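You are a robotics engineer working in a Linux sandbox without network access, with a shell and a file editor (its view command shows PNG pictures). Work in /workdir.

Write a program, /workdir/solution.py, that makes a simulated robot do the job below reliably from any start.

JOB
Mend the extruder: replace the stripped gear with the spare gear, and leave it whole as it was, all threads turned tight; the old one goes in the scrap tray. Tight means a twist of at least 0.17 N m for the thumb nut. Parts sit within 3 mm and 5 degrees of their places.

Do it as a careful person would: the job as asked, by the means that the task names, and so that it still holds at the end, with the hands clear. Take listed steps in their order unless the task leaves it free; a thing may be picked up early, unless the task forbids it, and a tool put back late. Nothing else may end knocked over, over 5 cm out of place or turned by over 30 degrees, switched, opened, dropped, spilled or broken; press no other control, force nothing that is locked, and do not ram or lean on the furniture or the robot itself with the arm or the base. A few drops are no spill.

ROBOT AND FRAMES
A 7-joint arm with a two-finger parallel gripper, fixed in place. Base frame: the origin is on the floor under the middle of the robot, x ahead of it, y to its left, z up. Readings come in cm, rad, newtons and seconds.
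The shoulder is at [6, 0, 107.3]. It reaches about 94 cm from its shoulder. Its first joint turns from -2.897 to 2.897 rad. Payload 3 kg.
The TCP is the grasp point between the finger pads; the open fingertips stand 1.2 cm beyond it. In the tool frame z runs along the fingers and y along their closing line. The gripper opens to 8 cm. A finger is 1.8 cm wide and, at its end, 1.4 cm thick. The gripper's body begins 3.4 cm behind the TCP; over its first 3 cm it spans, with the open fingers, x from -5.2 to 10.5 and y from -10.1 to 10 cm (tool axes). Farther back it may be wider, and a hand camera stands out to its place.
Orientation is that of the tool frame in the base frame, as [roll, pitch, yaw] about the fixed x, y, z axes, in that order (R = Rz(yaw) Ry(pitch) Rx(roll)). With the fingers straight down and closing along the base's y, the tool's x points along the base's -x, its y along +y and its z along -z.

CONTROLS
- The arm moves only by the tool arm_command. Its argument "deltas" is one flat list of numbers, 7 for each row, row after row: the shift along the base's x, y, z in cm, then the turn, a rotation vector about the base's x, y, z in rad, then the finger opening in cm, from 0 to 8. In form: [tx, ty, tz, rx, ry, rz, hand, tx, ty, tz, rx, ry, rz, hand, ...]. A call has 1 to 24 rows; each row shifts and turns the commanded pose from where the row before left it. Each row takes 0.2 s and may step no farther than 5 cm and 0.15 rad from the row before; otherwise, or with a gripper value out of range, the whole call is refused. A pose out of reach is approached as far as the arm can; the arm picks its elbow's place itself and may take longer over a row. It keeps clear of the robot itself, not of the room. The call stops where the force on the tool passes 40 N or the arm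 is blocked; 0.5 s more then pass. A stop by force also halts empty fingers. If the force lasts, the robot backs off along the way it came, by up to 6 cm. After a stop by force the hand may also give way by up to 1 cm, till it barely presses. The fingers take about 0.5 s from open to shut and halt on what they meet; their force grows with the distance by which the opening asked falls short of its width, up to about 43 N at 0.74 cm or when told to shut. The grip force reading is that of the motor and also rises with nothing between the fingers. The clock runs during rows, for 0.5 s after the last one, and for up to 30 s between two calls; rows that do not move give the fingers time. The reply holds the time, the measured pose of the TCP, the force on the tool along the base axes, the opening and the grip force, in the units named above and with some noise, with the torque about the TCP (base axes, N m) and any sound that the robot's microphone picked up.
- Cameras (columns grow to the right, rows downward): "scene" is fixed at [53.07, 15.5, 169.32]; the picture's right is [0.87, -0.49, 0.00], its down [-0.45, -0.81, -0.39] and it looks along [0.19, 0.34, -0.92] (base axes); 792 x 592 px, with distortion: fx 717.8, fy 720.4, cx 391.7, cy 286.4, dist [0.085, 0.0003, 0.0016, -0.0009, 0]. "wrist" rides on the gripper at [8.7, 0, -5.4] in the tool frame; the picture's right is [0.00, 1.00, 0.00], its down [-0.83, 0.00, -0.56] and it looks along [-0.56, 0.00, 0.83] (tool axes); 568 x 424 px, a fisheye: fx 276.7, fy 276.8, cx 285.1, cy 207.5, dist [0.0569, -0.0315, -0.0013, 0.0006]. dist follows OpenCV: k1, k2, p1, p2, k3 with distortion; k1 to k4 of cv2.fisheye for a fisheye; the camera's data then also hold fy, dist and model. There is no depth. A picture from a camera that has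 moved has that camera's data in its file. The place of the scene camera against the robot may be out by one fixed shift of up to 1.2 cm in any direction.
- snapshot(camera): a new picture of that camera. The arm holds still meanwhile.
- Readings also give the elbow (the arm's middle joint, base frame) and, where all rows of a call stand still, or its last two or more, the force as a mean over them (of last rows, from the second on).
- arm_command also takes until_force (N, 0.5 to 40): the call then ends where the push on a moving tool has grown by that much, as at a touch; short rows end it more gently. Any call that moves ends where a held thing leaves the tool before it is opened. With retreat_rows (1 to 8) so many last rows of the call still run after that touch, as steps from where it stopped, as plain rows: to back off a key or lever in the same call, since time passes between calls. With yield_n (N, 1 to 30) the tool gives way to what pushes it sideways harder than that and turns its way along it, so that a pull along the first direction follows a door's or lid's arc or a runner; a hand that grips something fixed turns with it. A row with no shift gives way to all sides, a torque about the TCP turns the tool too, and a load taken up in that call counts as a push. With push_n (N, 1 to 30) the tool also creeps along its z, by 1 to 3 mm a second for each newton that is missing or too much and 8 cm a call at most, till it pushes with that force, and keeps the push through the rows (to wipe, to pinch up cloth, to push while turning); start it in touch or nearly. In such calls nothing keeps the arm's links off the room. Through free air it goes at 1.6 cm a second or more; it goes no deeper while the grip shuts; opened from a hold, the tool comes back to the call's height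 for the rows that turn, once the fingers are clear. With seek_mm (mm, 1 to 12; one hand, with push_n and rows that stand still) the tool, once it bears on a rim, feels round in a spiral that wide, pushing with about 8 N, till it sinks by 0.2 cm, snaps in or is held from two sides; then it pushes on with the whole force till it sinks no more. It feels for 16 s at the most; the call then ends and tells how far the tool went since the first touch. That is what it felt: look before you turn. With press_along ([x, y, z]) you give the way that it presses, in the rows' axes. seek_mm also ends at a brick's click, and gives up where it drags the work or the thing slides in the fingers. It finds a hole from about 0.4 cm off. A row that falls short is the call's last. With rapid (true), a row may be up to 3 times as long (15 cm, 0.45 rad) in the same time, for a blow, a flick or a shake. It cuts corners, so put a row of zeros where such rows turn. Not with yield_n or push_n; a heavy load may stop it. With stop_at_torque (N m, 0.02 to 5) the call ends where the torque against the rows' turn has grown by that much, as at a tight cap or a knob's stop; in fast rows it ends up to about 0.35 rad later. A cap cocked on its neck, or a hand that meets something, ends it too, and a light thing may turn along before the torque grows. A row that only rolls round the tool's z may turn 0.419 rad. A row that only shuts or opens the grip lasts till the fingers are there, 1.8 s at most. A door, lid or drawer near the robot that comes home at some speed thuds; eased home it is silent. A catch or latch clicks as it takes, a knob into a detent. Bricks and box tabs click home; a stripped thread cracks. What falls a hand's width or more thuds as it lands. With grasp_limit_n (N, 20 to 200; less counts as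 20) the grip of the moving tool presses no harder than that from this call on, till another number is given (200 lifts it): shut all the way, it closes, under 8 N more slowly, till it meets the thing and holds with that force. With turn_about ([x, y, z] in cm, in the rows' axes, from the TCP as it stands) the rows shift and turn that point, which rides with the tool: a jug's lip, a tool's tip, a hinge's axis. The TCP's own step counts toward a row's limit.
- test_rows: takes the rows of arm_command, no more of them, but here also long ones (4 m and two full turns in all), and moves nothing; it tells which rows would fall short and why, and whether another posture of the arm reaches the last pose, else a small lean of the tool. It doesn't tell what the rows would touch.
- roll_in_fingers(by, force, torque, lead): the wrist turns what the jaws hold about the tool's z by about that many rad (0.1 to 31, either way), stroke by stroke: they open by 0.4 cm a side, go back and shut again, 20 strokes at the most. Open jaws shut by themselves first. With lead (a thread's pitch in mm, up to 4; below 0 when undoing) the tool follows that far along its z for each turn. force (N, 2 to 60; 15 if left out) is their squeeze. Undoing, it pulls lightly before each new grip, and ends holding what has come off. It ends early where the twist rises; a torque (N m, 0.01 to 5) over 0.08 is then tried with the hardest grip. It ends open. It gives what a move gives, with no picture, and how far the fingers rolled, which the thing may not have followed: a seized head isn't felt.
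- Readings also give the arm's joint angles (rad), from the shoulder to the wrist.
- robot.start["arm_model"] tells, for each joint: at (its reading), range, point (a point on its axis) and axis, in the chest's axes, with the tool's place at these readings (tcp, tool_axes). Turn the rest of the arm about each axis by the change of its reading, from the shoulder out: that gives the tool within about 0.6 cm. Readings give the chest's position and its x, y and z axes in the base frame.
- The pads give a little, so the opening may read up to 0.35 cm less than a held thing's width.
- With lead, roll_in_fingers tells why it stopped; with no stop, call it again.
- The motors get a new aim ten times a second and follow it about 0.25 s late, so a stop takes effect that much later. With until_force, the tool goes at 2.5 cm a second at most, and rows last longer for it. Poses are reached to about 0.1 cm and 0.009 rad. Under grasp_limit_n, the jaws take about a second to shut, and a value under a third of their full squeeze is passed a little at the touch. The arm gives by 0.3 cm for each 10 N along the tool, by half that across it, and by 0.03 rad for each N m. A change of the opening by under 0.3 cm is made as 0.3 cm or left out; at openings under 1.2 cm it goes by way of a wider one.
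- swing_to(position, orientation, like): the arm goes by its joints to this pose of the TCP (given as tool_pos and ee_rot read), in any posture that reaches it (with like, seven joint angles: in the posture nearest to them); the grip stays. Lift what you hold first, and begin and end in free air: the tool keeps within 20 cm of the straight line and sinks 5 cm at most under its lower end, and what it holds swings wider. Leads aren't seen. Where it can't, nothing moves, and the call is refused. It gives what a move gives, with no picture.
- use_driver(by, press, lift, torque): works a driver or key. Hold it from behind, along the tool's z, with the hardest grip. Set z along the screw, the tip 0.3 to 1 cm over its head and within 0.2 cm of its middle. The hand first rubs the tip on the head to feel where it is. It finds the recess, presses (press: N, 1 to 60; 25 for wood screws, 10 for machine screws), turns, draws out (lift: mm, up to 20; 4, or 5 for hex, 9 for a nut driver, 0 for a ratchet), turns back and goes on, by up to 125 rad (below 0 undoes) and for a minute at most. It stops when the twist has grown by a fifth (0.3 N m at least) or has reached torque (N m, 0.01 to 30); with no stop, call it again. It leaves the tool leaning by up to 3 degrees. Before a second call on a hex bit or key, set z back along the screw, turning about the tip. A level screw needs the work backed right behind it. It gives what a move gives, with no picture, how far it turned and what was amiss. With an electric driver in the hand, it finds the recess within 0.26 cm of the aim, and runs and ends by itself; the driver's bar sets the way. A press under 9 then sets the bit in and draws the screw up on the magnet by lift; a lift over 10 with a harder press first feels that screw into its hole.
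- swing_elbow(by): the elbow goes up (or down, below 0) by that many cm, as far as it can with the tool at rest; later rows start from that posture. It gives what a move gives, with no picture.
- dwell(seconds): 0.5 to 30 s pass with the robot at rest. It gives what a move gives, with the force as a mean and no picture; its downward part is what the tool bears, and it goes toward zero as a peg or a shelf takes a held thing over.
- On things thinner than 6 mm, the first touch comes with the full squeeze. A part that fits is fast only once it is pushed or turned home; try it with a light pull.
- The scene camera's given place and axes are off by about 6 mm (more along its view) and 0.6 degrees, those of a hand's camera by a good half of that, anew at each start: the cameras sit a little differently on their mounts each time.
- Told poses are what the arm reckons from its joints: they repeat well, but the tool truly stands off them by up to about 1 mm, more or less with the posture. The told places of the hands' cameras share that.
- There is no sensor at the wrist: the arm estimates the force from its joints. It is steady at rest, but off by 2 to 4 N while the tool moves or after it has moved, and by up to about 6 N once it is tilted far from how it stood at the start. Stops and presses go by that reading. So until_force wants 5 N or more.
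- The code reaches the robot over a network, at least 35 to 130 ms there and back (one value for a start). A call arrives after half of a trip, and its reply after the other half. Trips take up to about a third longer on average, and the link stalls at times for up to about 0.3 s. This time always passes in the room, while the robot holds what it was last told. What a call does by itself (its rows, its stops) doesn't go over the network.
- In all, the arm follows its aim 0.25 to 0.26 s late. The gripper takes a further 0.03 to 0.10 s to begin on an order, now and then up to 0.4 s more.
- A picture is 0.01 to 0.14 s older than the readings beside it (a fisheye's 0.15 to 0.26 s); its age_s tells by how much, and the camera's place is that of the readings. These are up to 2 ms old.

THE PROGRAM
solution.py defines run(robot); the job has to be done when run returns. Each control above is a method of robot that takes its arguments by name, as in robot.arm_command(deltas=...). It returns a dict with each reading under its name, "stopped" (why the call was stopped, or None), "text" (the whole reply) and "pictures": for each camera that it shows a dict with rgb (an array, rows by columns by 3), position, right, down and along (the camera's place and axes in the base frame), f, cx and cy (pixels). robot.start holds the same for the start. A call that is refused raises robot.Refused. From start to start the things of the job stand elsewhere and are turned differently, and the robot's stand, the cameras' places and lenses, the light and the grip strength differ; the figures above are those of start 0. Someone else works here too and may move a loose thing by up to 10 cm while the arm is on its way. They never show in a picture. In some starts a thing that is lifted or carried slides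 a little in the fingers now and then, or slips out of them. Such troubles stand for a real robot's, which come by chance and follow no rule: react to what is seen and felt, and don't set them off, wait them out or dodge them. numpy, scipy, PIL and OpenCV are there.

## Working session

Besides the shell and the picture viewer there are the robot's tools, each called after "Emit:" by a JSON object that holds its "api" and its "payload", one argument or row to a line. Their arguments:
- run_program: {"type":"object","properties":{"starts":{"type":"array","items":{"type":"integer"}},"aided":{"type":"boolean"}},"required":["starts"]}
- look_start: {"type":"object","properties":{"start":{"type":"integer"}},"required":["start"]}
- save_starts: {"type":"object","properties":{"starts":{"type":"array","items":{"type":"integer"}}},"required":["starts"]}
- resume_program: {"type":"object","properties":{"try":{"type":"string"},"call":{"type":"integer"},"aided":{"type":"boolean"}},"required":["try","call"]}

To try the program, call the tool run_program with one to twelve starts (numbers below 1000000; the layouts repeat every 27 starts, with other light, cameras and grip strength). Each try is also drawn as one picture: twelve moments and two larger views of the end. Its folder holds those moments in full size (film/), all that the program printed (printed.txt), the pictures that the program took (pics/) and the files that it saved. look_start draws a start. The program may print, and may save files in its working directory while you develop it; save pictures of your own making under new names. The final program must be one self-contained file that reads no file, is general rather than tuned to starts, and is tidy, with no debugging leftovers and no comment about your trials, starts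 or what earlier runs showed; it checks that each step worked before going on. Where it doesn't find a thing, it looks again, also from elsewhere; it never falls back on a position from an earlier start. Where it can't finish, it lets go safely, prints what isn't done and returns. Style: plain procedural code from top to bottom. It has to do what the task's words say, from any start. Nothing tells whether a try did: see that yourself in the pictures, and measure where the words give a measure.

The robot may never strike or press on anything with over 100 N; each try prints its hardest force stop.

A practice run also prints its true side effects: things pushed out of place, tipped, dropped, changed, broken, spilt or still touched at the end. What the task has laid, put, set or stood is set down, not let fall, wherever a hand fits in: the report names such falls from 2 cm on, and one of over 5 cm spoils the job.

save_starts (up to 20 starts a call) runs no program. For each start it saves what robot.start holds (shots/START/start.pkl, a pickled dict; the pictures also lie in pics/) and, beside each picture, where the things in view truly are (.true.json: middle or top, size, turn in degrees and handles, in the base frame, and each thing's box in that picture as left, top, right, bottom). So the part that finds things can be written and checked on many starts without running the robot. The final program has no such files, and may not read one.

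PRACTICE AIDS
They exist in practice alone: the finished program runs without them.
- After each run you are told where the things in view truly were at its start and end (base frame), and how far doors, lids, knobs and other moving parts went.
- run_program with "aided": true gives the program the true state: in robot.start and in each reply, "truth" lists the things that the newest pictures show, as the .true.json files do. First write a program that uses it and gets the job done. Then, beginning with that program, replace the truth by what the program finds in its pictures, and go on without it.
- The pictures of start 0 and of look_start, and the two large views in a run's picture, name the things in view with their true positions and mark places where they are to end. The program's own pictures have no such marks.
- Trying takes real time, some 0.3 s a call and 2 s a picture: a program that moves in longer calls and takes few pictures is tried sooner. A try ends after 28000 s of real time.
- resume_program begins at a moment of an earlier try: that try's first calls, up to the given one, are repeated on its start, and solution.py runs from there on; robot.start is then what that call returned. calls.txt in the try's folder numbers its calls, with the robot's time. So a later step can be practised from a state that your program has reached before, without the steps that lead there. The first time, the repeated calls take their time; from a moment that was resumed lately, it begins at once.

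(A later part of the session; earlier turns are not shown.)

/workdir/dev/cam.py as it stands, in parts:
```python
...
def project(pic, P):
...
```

View /tmp/m.jpg

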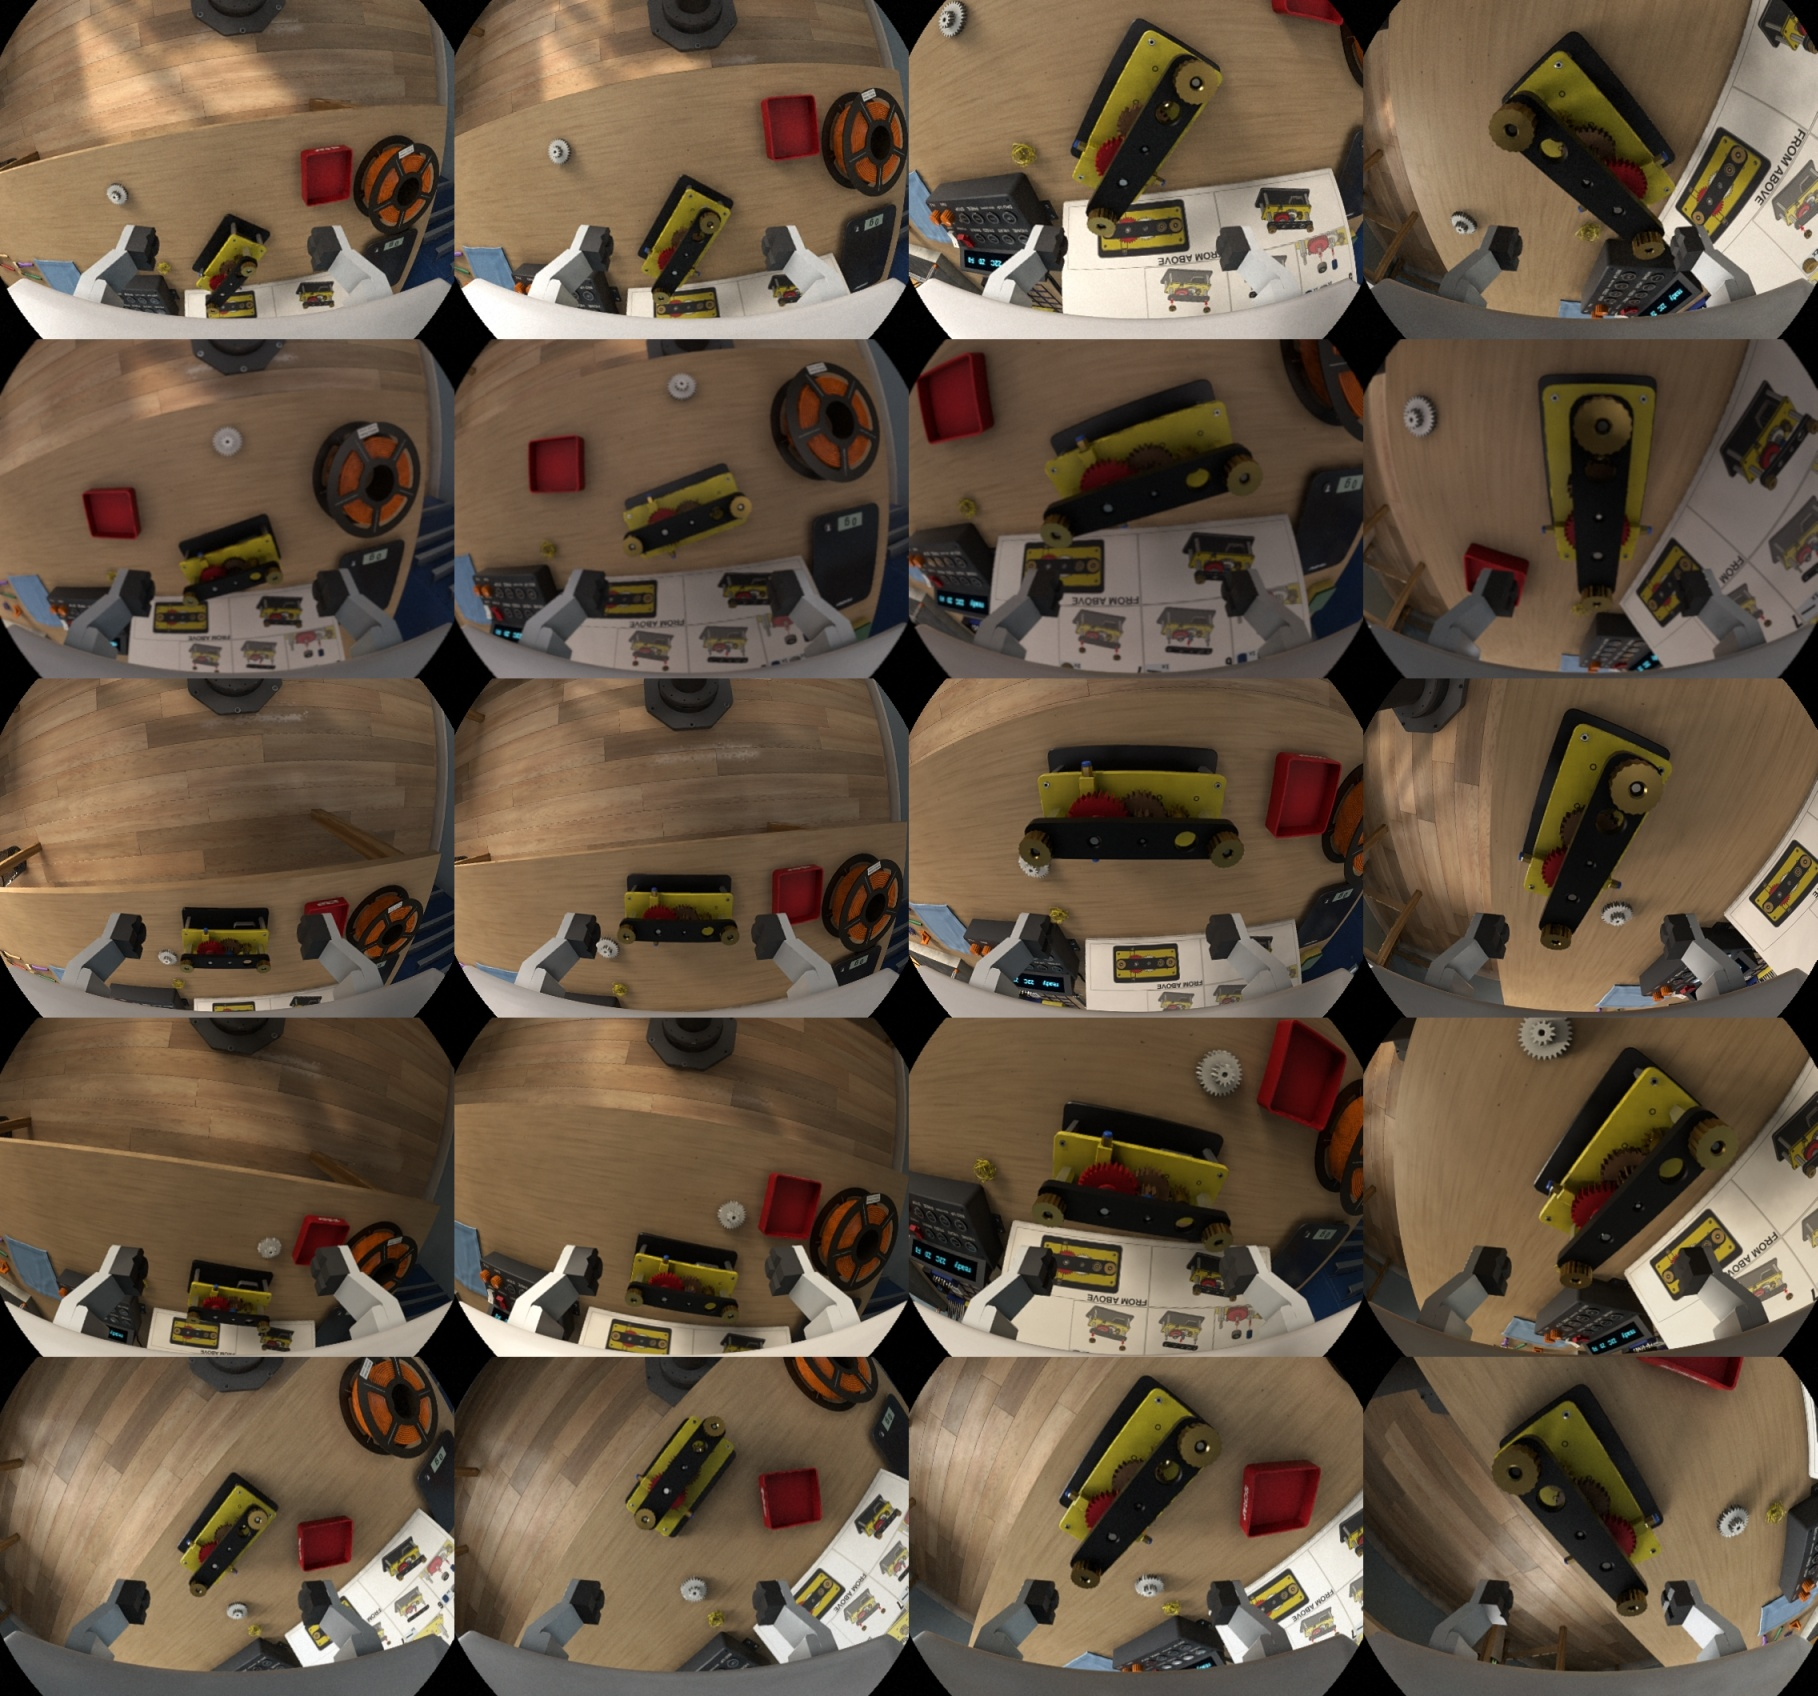

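```bash
cd /workdir && python3 - <<'E'
import pickle,cv2,numpy as np
for run in ('003_start1','006_start1','007_start1','008_start1','009_start1'):
    L=pickle.load(open(f'runs/{run}/log.pkl','rb'))
    P=[(i,t) for i,(t,r) in enumerate(L) if r.get('pictures') and 'wrist' in r['pictures']]
    print(run,P)
L=pickle.load(open(f'runs/007_start1/log.pkl','rb'))
P=[(i,t,r['pictures']['wrist']['rgb']) for i,(t,r) in enumerate(L) if r.get('pictures') and 'wrist' in r['pictures']]
ims=[]
for i,t,im in P[:30]:
    im=im[100:400,130:440].copy(); cv2.putText(im,f'{i} {t}',(3,14),0,.5,(0,255,0),1); ims.append(im)
while len(ims)%6: ims.append(ims[0]*0)
cv2.imwrite('/tmp/m.jpg',np.vstack([np.hstack(ims[k:k+6]) for k in range(0,len(ims),6)])[...,::-1])
for t in L[0][1]['truth']: print(t)
E
```

```text
003_start1 [(0, 'start'), (2, 'snap'), (4, 'snap'), (6, 'snap'), (8, 'snap'), (10, 'snap'), (12, 'snap'), (14, 'snap'), (16, 'snap'), (19, 'snap'), (22, 'snap'), (24, 'snap'), (26, 'snap'), (29, 'snap'), (31, 'snap')]
006_start1 [(0, 'start'), (5, 'snap'), (61, 'snap'), (68, 'snap'), (75, 'snap'), (82, 'snap'), (85, 'snap'), (88, 'snap'), (90, 'snap'), (93, 'snap'), (95, 'snap'), (101, 'snap'), (157, 'snap'), (164, 'snap'), (171, 'snap'), (178, 'snap'), (181, 'snap'), (184, 'snap'), (186, 'snap'), (189, 'snap'), (191, 'snap')]
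007_start1 [(3, 'snap'), (5, 'snap'), (7, 'snap'), (9, 'snap'), (12, 'snap'), (14, 'snap'), (16, 'snap'), (18, 'snap'), (21, 'snap'), (23, 'snap'), (26, 'snap'), (28, 'snap'), (30, 'snap'), (32, 'snap'), (35, 'snap'), (37, 'snap'), (39, 'snap'), (41, 'snap'), (44, 'snap'), (46, 'snap'), (49, 'snap'), (51, 'snap'), (53, 'snap'), (55, 'snap'), (58, 'snap'), (60, 'snap'), (62, 'snap'), (64, 'snap'), (67, 'snap'), (69, 'snap'), (72, 'snap'), (74, 'snap'), (76, 'snap'), (78, 'snap'), (81, 'snap'), (83, 'snap'), (85, 'snap'), (87, 'snap'), (90, 'snap'), (92, 'snap'), (95, 'snap'), (97, 'snap'), (99, 'snap'), (101, 'snap'), (104, 'snap'), (106, 'snap'), (108, 'snap'), (110, 'snap'), (113, 'snap'), (116, 'snap'), (118, 'snap'), (120, 'snap'), (122, 'snap')]
008_start1 [(0, 'start'), (4, 'snap'), (7, 'snap'), (11, 'snap'), (13, 'snap'), (16, 'snap'), (19, 'snap'), (21, 'snap'), (25, 'snap'), (28, 'snap'), (32, 'snap'), (34, 'snap'), (37, 'snap'), (39, 'snap'), (43, 'snap'), (46, 'snap'), (50, 'snap'), (52, 'snap'), (55, 'snap'), (57, 'snap'), (61, 'snap'), (64, 'snap'), (68, 'snap'), (70, 'snap'), (73, 'snap'), (75, 'snap'), (79, 'snap'), (82, 'snap'), (86, 'snap'), (88, 'snap'), (91, 'snap'), (93, 'snap')]
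009_start1 [(0, 'start'), (4, 'snap'), (7, 'snap'), (11, 'snap'), (13, 'snap'), (16, 'snap'), (21, 'snap'), (38, 'snap'), (63, 'snap'), (73, 'snap'), (87, 'snap'), (92, 'snap'), (95, 'snap'), (99, 'snap'), (101, 'snap'), (104, 'snap'), (109, 'snap'), (126, 'snap'), (151, 'snap'), (160, 'snap'), (175, 'snap')]
{'name': 'extruder stand', 'centre': [50.6, 49.6, 81.5], 'size': [17.0, 10.0, 11.0], 'yaw': -23.0, 'tilt': 0, 'foot_top_z': [76.0, 87.0]}
{'name': 'motor pinion', 'centre': [47.1, 51.1, 82.5], 'size': [2.1, 2.1, 1.9], 'yaw': -23.0, 'tilt': 0, 'foot_top_z': [81.6, 83.5]}
{'name': 'spare gear', 'centre': [62.1, 24.0, 77.0], 'size': [4.5, 4.5, 2.0], 'yaw': 65.0, 'tilt': 0, 'foot_top_z': [76.0, 78.0]}
{'name': 'drive gear', 'centre': [53.0, 48.6, 82.8], 'size': [5.1, 5.1, 2.5], 'yaw': -23.0, 'tilt': 0, 'foot_top_z': [81.6, 84.1]}
{'name': 'gear cover', 'centre': [50.6, 49.6, 85.5], 'size': [15.2, 3.0, 0.8], 'yaw': -23.0, 'tilt': 0, 'foot_top_z': [85.1, 85.9]}
{'name': 'thumb nut', 'centre': [43.9, 35.9, 76.7], 'size': [2.4, 2.4, 1.4], 'yaw': 129.0, 'tilt': 0, 'foot_top_z': [76.0, 77.4]}
{'name': 'thumb nut', 'centre': [47.4, 32.5, 76.7], 'size': [2.4, 2.4, 1.4], 'yaw': 125.0, 'tilt': 0, 'foot_top_z': [76.0, 77.4]}
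{'name': 'stripped gear', 'centre': [49.9, 49.9, 82.6], 'size': [4.5, 4.5, 2.0], 'yaw': -23.0, 'tilt': 0, 'foot_top_z': [81.6, 83.6]}
{'name': 'scrap tray', 'top': [32.5, 59.4, 76.4], 'size': [8.2, 9.2], 'yaw': -45.0}
{'name': 'scrap tray', 'centre': [32.5, 59.4, 77.2], 'size': [9.0, 10.0, 2.5], 'yaw': -45.0, 'tilt': 0, 'foot_top_z': [76.0, 78.5]}
{'name': 'tangled failed print', 'centre': [69.7, 47.0, 76.7], 'size': [3.4, 3.4, 1.5], 'yaw': -45.0, 'tilt': 0, 'foot_top_z': [76.0, 77.5]}
{'name': 'bed up button', 'centre': [76.9, 49.2, 81.2], 'handles': [[76.9, 49.2, 81.3]], 'moves': 'slides', 'axis': [0.0, 0.0, -1.0], 'now': -0.0, 'shut_open': [0.0, 0.2]}
{'name': 'bed down button', 'centre': [79.2, 47.0, 81.2], 'handles': [[79.2, 47.0, 81.3]], 'moves': 'slides', 'axis': [0.0, 0.0, -1.0], 'now': -0.0, 'shut_open': [0.0, 0.2]}
{'name': 'motors free button', 'centre': [81.4, 44.8, 81.2], 'handles': [[81.4, 44.8, 81.3]], 'moves': 'slides', 'axis': [0.0, 0.0, -1.0], 'now': -0.0, 'shut_open': [0.0, 0.2]}
{'name': 'home button', 'centre': [80.2, 52.5, 81.2], 'handles': [[80.2, 52.5, 81.3]], 'moves': 'slides', 'axis': [0.0, 0.0, -1.0], 'now': -0.0, 'shut_open': [0.0, 0.2]}
{'name': 'stop button', 'centre': [83.6, 42.5, 81.2], 'handles': [[83.6, 42.5, 81.3]], 'moves': 'slides', 'axis': [0.0, 0.0, -1.0], 'now': -0.0, 'shut_open': [0.0, 0.2]}
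```

View /tmp/m.jpg

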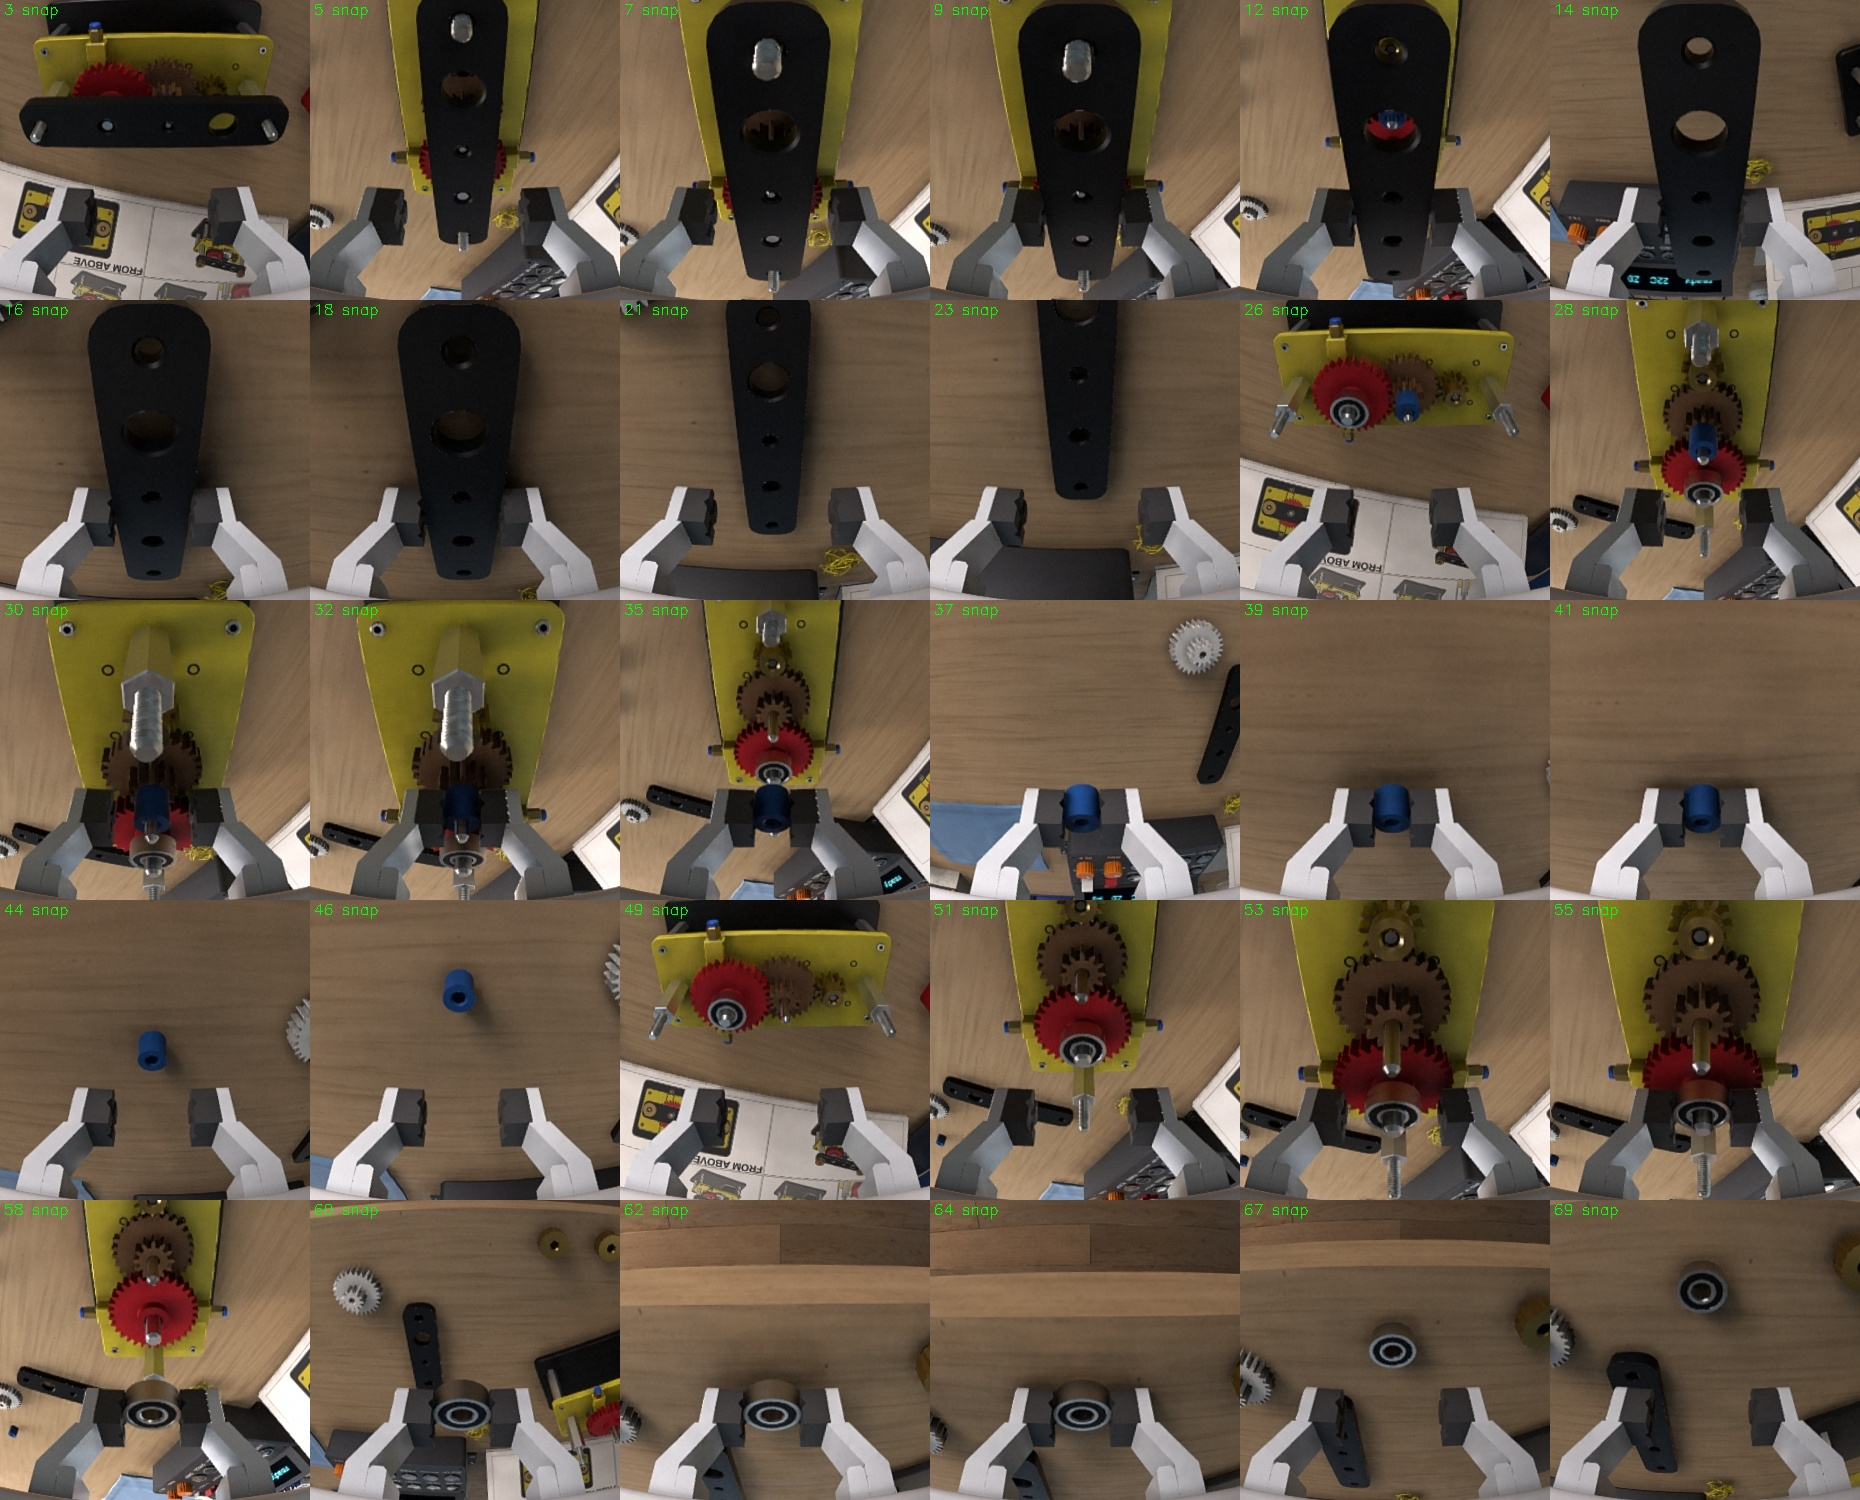

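```bash
cd /workdir && cat > dev/data.py <<'E'
import pickle, numpy as np, cv2
def load(run):
    L=pickle.load(open(f'/workdir/runs/{run}/log.pkl','rb'))
    out=[]; last=None
    for i,(t,r) in enumerate(L):
        if 'tool_pos' in r: last=r
        if r.get('pictures'):
            for cam,pic in r['pictures'].items():
                out.append(dict(i=i,tag=t,cam=cam,pic=pic,truth=r.get('truth',[]),pose=last))
    return out
def th(d,name):
    return [t for t in d['truth'] if t['name']==name and 'centre' in t]
def tile(ims,cols,path,scale=1):
    ims=[np.dstack([i]*3) if i.ndim==2 else i for i in ims]
    ims=[np.clip(i,0,255).astype(np.uint8) for i in ims]
    h=max(i.shape[0] for i in ims); w=max(i.shape[1] for i in ims)
    ims=[np.pad(i,((0,h-i.shape[0]+2),(0,w-i.shape[1]+2),(0,0))) for i in ims]
    while len(ims)%cols: ims.append(ims[0]*0)
    im=np.vstack([np.hstack(ims[k:k+cols]) for k in range(0,len(ims),cols)])
    if scale!=1: im=cv2.resize(im,None,fx=scale,fy=scale,interpolation=cv2.INTER_AREA if scale<1 else cv2.INTER_CUBIC)
    cv2.imwrite(path,im[...,::-1],[cv2.IMWRITE_JPEG_QUALITY,92])
E
cd dev && python3 - <<'E'
from data import *; from cam import project
ims=[]
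for s in (0,13,16,17,23,25):
    D=load(f'010_start{s}')
    st=th(D[0],'extruder stand')[0]['centre']; az=np.arctan2(st[1],st[0]-6)
    a,b=np.meshgrid(np.arange(-55,55,.25),np.arange(95,25,-.25))
    P=np.stack([6+b*np.cos(az)+a*np.sin(az),b*np.sin(az)-a*np.cos(az),a*0+76],-1)
    for d in [d for d in D if d['tag']=='survey']:
        uv=project(d['pic'],P).astype(np.float32)
        ims.append(cv2.remap(d['pic']['rgb'],uv[...,0],uv[...,1],1))
tile(ims,4,'/tmp/m.jpg')
E
```

```text
(no output)
```

View /tmp/m.jpg

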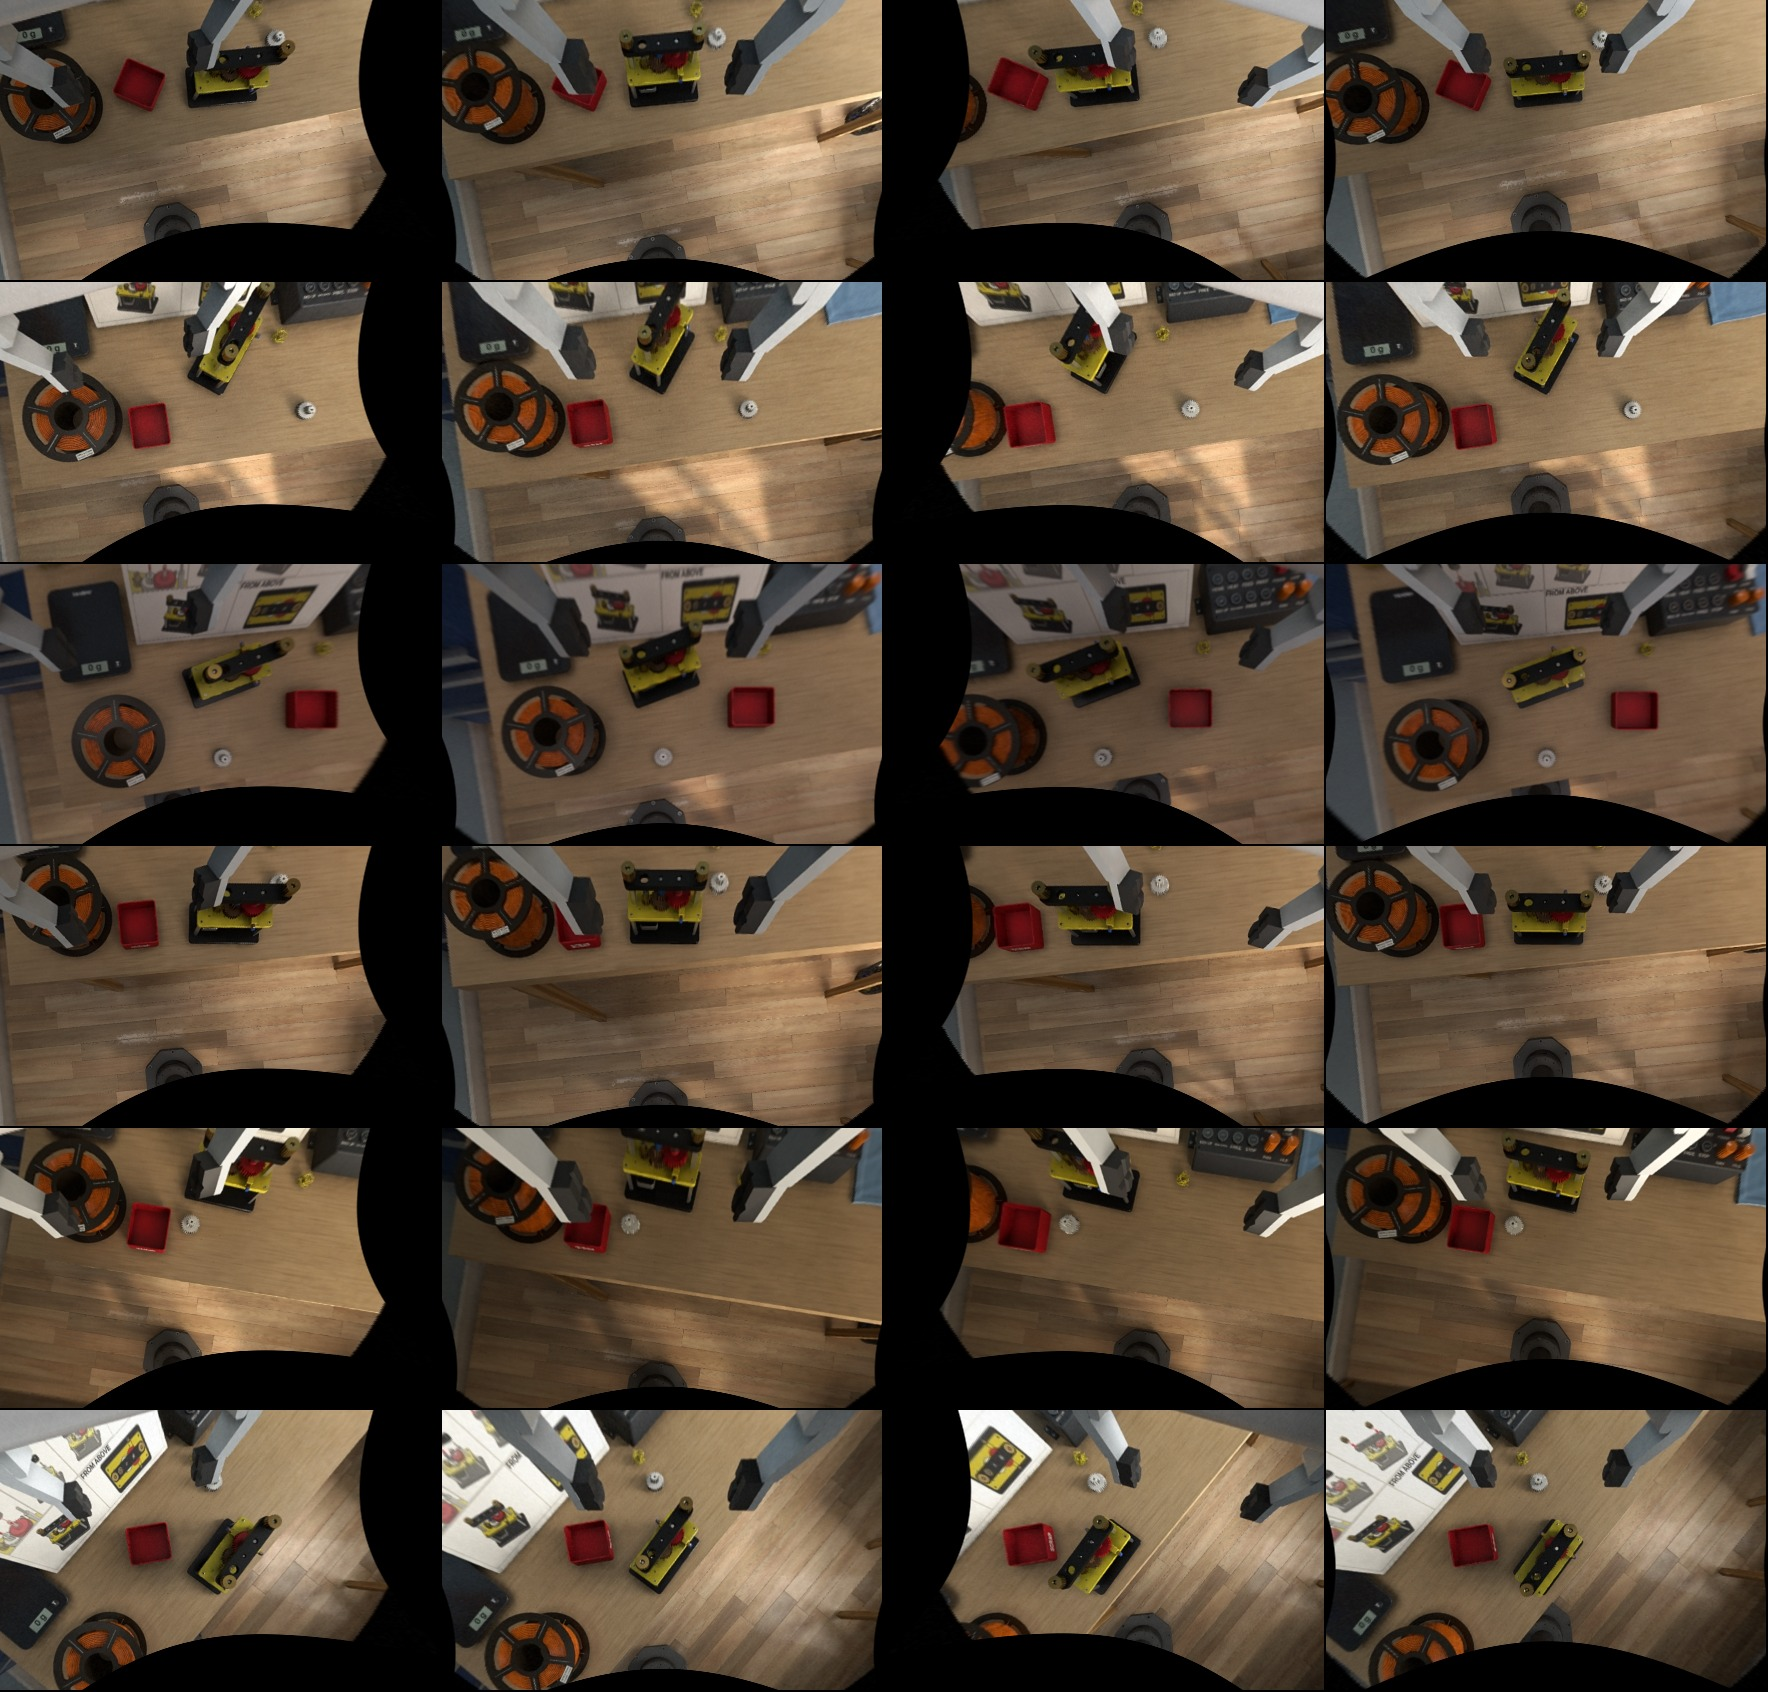

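```bash
cd /workdir/dev && python3 - <<'E'
from data import *; from cam import project
D=[d for d in load('007_start1') if d['cam']=='wrist']
print([d['i'] for d in D][-14:])
ims=[]
for d in D[-4:]+[D[20]]:
    c=np.array([50.6,49.6]); y=np.radians(-23); u=np.array([np.cos(y),np.sin(y)]); v=np.array([-u[1],u[0]])
    a,b=np.meshgrid(np.arange(-9.5,9.5,.02),np.arange(5.5,-5.5,-.02))
    P=np.dstack([c+a[...,None]*u+b[...,None]*v,a*0+81.6])
    uv=project(d['pic'],P).astype(np.float32)
    im=cv2.remap(d['pic']['rgb'],uv[...,0],uv[...,1],cv2.INTER_CUBIC)
    im=(255*(im/255.)**.7).astype(np.uint8)
    for k in range(-9,10): im[::6,int((k+9.5)/.02)]=(0,255,255)
    for k in range(-5,6): im[int((5.5-k)/.02),::6]=(0,255,255)
    ims.append(im)
tile(ims[:4],2,'/tmp/m.jpg')
E
```

```text
[92, 95, 97, 99, 101, 104, 106, 108, 110, 113, 116, 118, 120, 122]
```

View /tmp/m.jpg

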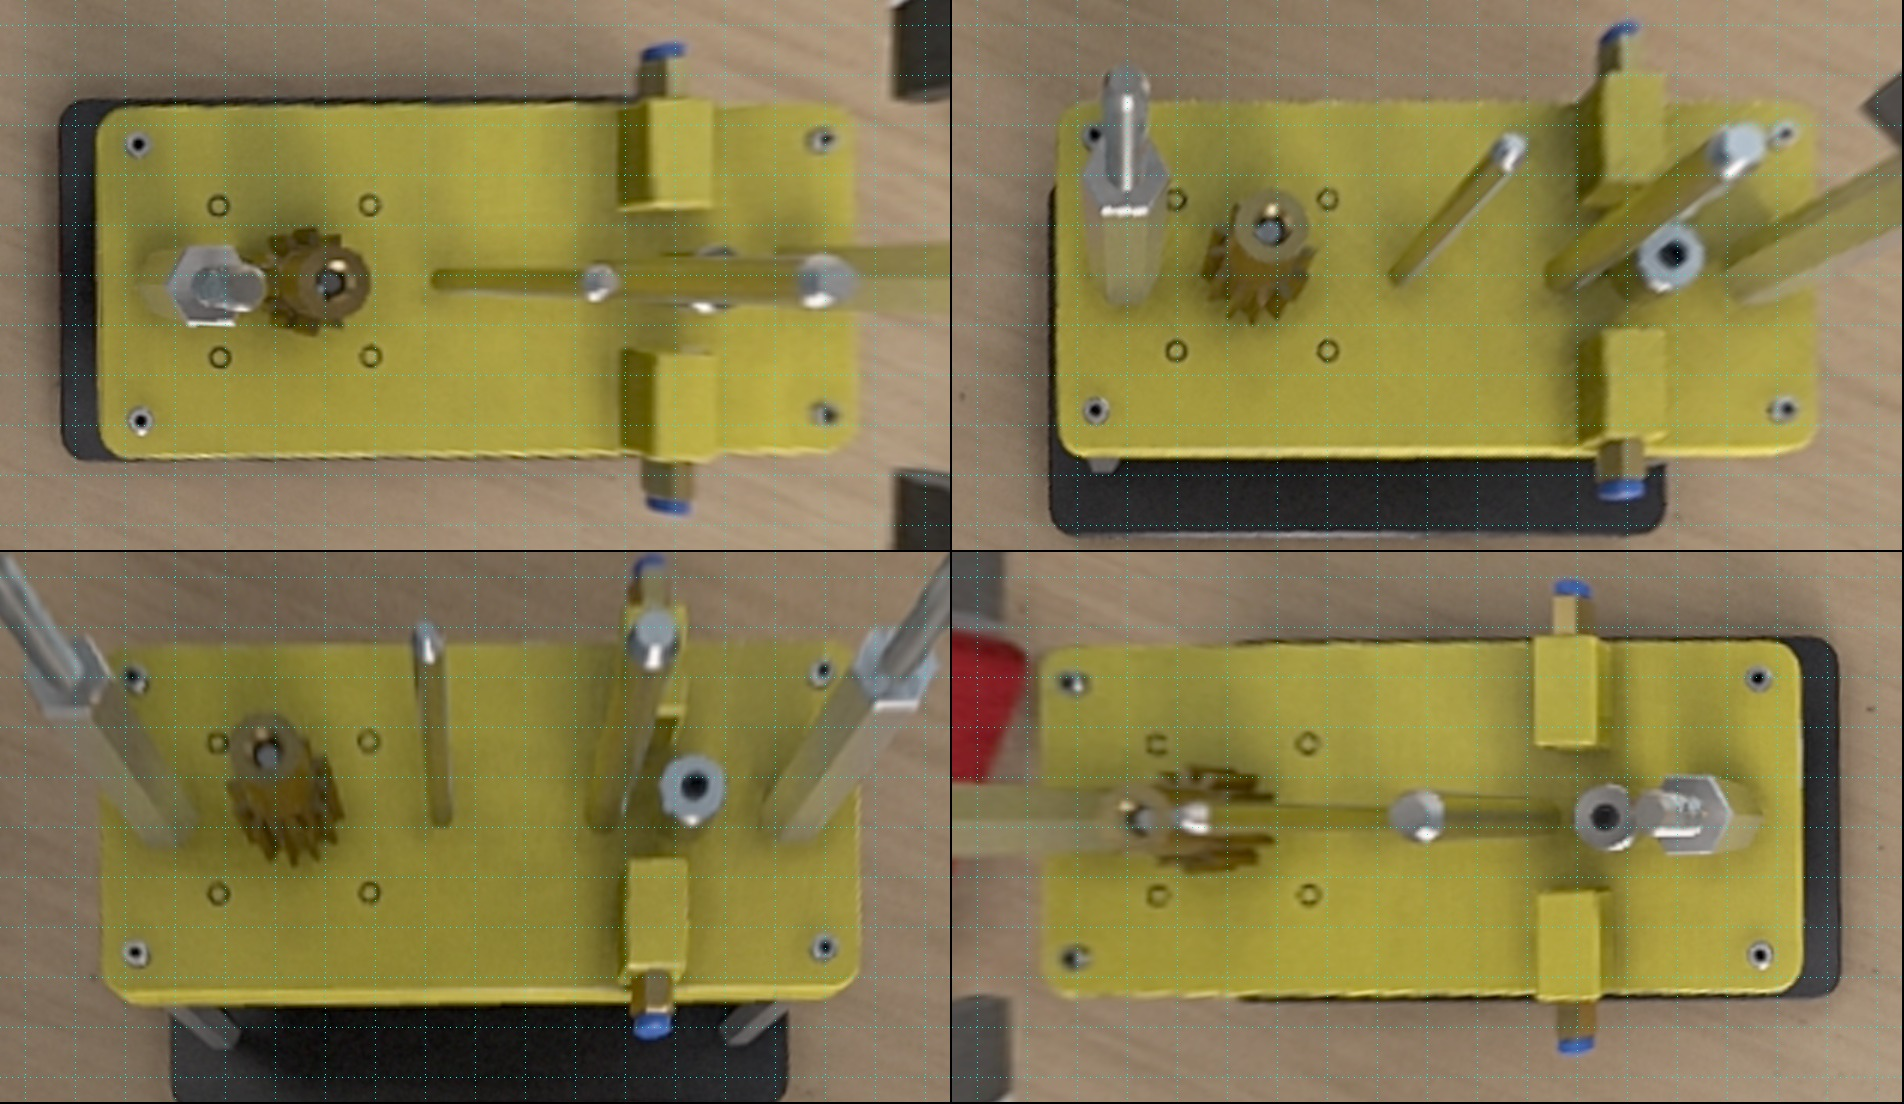

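```bash
cd /workdir/dev && python3 - <<'E'
from data import *; from cam import project
import json
rows=[]
def feats(rgb):
    c=np.log(cv2.GaussianBlur(rgb.astype(np.float32),(0,0),.7)+8)
    return np.dstack([c[...,0]-c[...,1],c[...,1]-c[...,2],c.mean(-1)])
for s in range(40):
    d=pickle.load(open(f'../shots/{s}/start.pkl','rb'))
    T={t['name']:t for c in ('scene','wrist') for t in json.load(open(f'../shots/{s}/pics/000_{c}.true.json'))['things'] if 'centre' in t}
    out=[]
    for cam in ('scene','wrist'):
        pic=d['pictures'][cam]; F=feats(pic['rgb'])
        m=(F[...,0]>.05)&(F[...,0]<.5)&(F[...,1]>.05)&(F[...,1]<.6)&(F[...,2]>3.7)
        w=np.median(F[m],0); G=F-w
        def near(c,r):
            a,b=np.meshgrid(np.linspace(-r,r,60),np.linspace(-r,r,60))
            uv=project(pic,np.dstack([a+c[0],b+c[1],a*0+c[2]])).astype(np.float32)
            return cv2.remap(G,uv[...,0],uv[...,1],1).reshape(-1,3)
        g=near(T['extruder stand']['centre'],9); y=g[(g[:,1]-g[:,0]>.4)]; r=g[g[:,0]-g[:,1]>.7]
        sp=near(T['spare gear']['centre'],2.5); sp=sp[np.argsort(sp[:,0]+sp[:,1])[:500]]
        f=lambda x:' '.join('%5.2f'%v for v in (np.median(x,0) if len(x)>5 else [9,9,9]))
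        out.append('w '+f(w[None].repeat(9,0))+' y '+f(y)+' r '+f(r)+' s '+f(sp))
    if s%2==0: print(s,out[0],'|',out[1][:40])
E
```

```text
0 w  0.07  0.23  4.71 y -0.08  0.71 -0.29 r  1.02 -0.29 -1.05 s -0.17 -0.23  0.50 | w  0.18  0.25  4.46 y -0.09  0.78 -0.30 
2 w  0.22  0.32  4.80 y -0.08  0.81 -0.50 r  1.12 -0.29 -1.66 s -0.16 -0.23  0.35 | w  0.24  0.26  4.71 y -0.09  0.70 -0.42 
4 w  0.20  0.30  4.47 y -0.07  0.67 -0.32 r  1.06 -0.23 -1.20 s -0.18 -0.22  0.41 | w  0.22  0.29  4.64 y -0.08  0.88 -0.53 
6 w  0.20  0.29  4.73 y -0.08  0.53 -0.23 r  0.73 -0.21 -0.86 s -0.16 -0.21  0.38 | w  0.21  0.28  4.51 y -0.08  0.79 -0.41 
8 w  0.15  0.21  4.70 y -0.07  0.83 -0.38 r  1.24 -0.32 -1.47 s -0.16 -0.21  0.36 | w  0.19  0.21  4.68 y -0.06  0.79 -0.37 
10 w  0.18  0.26  4.56 y -0.07  0.72 -0.33 r  1.09 -0.27 -1.19 s -0.17 -0.22  0.31 | w  0.19  0.29  4.69 y -0.06  0.91 -0.55 
12 w  0.22  0.32  4.80 y -0.06  0.82 -0.25 r  1.18 -0.25 -1.05 s -0.16 -0.21  0.38 | w  0.23  0.33  4.60 y -0.08  0.70 -0.13 
14 w  0.16  0.24  4.58 y -0.07  0.78 -0.25 r  1.14 -0.27 -1.08 s -0.17 -0.21  0.48 | w  0.17  0.24  4.55 y -0.07  0.76 -0.27 
16 w  0.20  0.26  4.64 y -0.07  0.92 -0.52 r  1.15 -0.32 -1.40 s -0.17 -0.22  0.35 | w  0.22  0.23  4.48 y -0.06  0.83 -0.29 
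18 w  0.20  0.25  4.77 y -0.08  0.63 -0.36 r  0.92 -0.21 -1.03 s -0.17 -0.21  0.28 | w  0.21  0.27  4.66 y -0.07  0.86 -0.39 
20 w  0.18  0.22  4.85 y -0.07  0.66 -0.25 r  0.96 -0.23 -1.02 s -0.14 -0.20  0.41 | w  0.18  0.21  4.80 y -0.07  0.79 -0.36 
22 w  0.21  0.32  4.65 y -0.07  0.70 -0.30 r  1.02 -0.26 -1.09 s -0.16 -0.21  0.41 | w  0.22  0.33  4.66 y -0.06  0.91 -0.48 
24 w  0.19  0.26  4.69 y -0.07  0.77 -0.37 r  1.08 -0.23 -1.19 s -0.16 -0.20  0.44 | w  0.14  0.26  4.73 y -0.08  0.85 -0.36 
26 w  0.13  0.24  4.56 y -0.08  0.59 -0.22 r  0.91 -0.25 -1.07 s -0.16 -0.21  0.45 | w  0.16  0.25  4.62 y -0.09  0.82 -0.38 
28 w  0.15  0.24  4.54 y -0.08  0.68 -0.10 r  1.12 -0.24 -0.80 s -0.17 -0.22  0.57 | w  0.19  0.26  4.49 y -0.08  0.70 -0.02 
30 w  0.15  0.25  4.73 y -0.07  0.80 -0.39 r  1.15 -0.32 -1.18 s -0.17 -0.22  0.43 | w  0.17  0.23  4.69 y -0.08  0.81 -0.29 
32 w  0.17  0.29  4.69 y -0.08  0.67 -0.31 r  1.02 -0.24 -1.05 s -0.17 -0.22  0.34 | w  0.16  0.27  4.27 y -0.08  0.79 -0.30 
34 w  0.15  0.23  4.74 y -0.08  0.60 -0.11 r  0.84 -0.23 -0.85 s -0.16 -0.21  0.49 | w  0.20  0.29  4.64 y -0.08  0.82 -0.37 
36 w  0.19  0.28  4.61 y -0.07  0.83 -0.32 r  1.19 -0.23 -1.11 s -0.14 -0.19  0.66 | w  0.23  0.32  4.67 y -0.07  0.51 -0.01 
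38 w  0.15  0.28  4.79 y -0.08  0.69 -0.28 r  0.99 -0.28 -1.07 s -0.16 -0.22  0.35 | w  0.14  0.28  4.65 y -0.08  0.74 -0.39 
```

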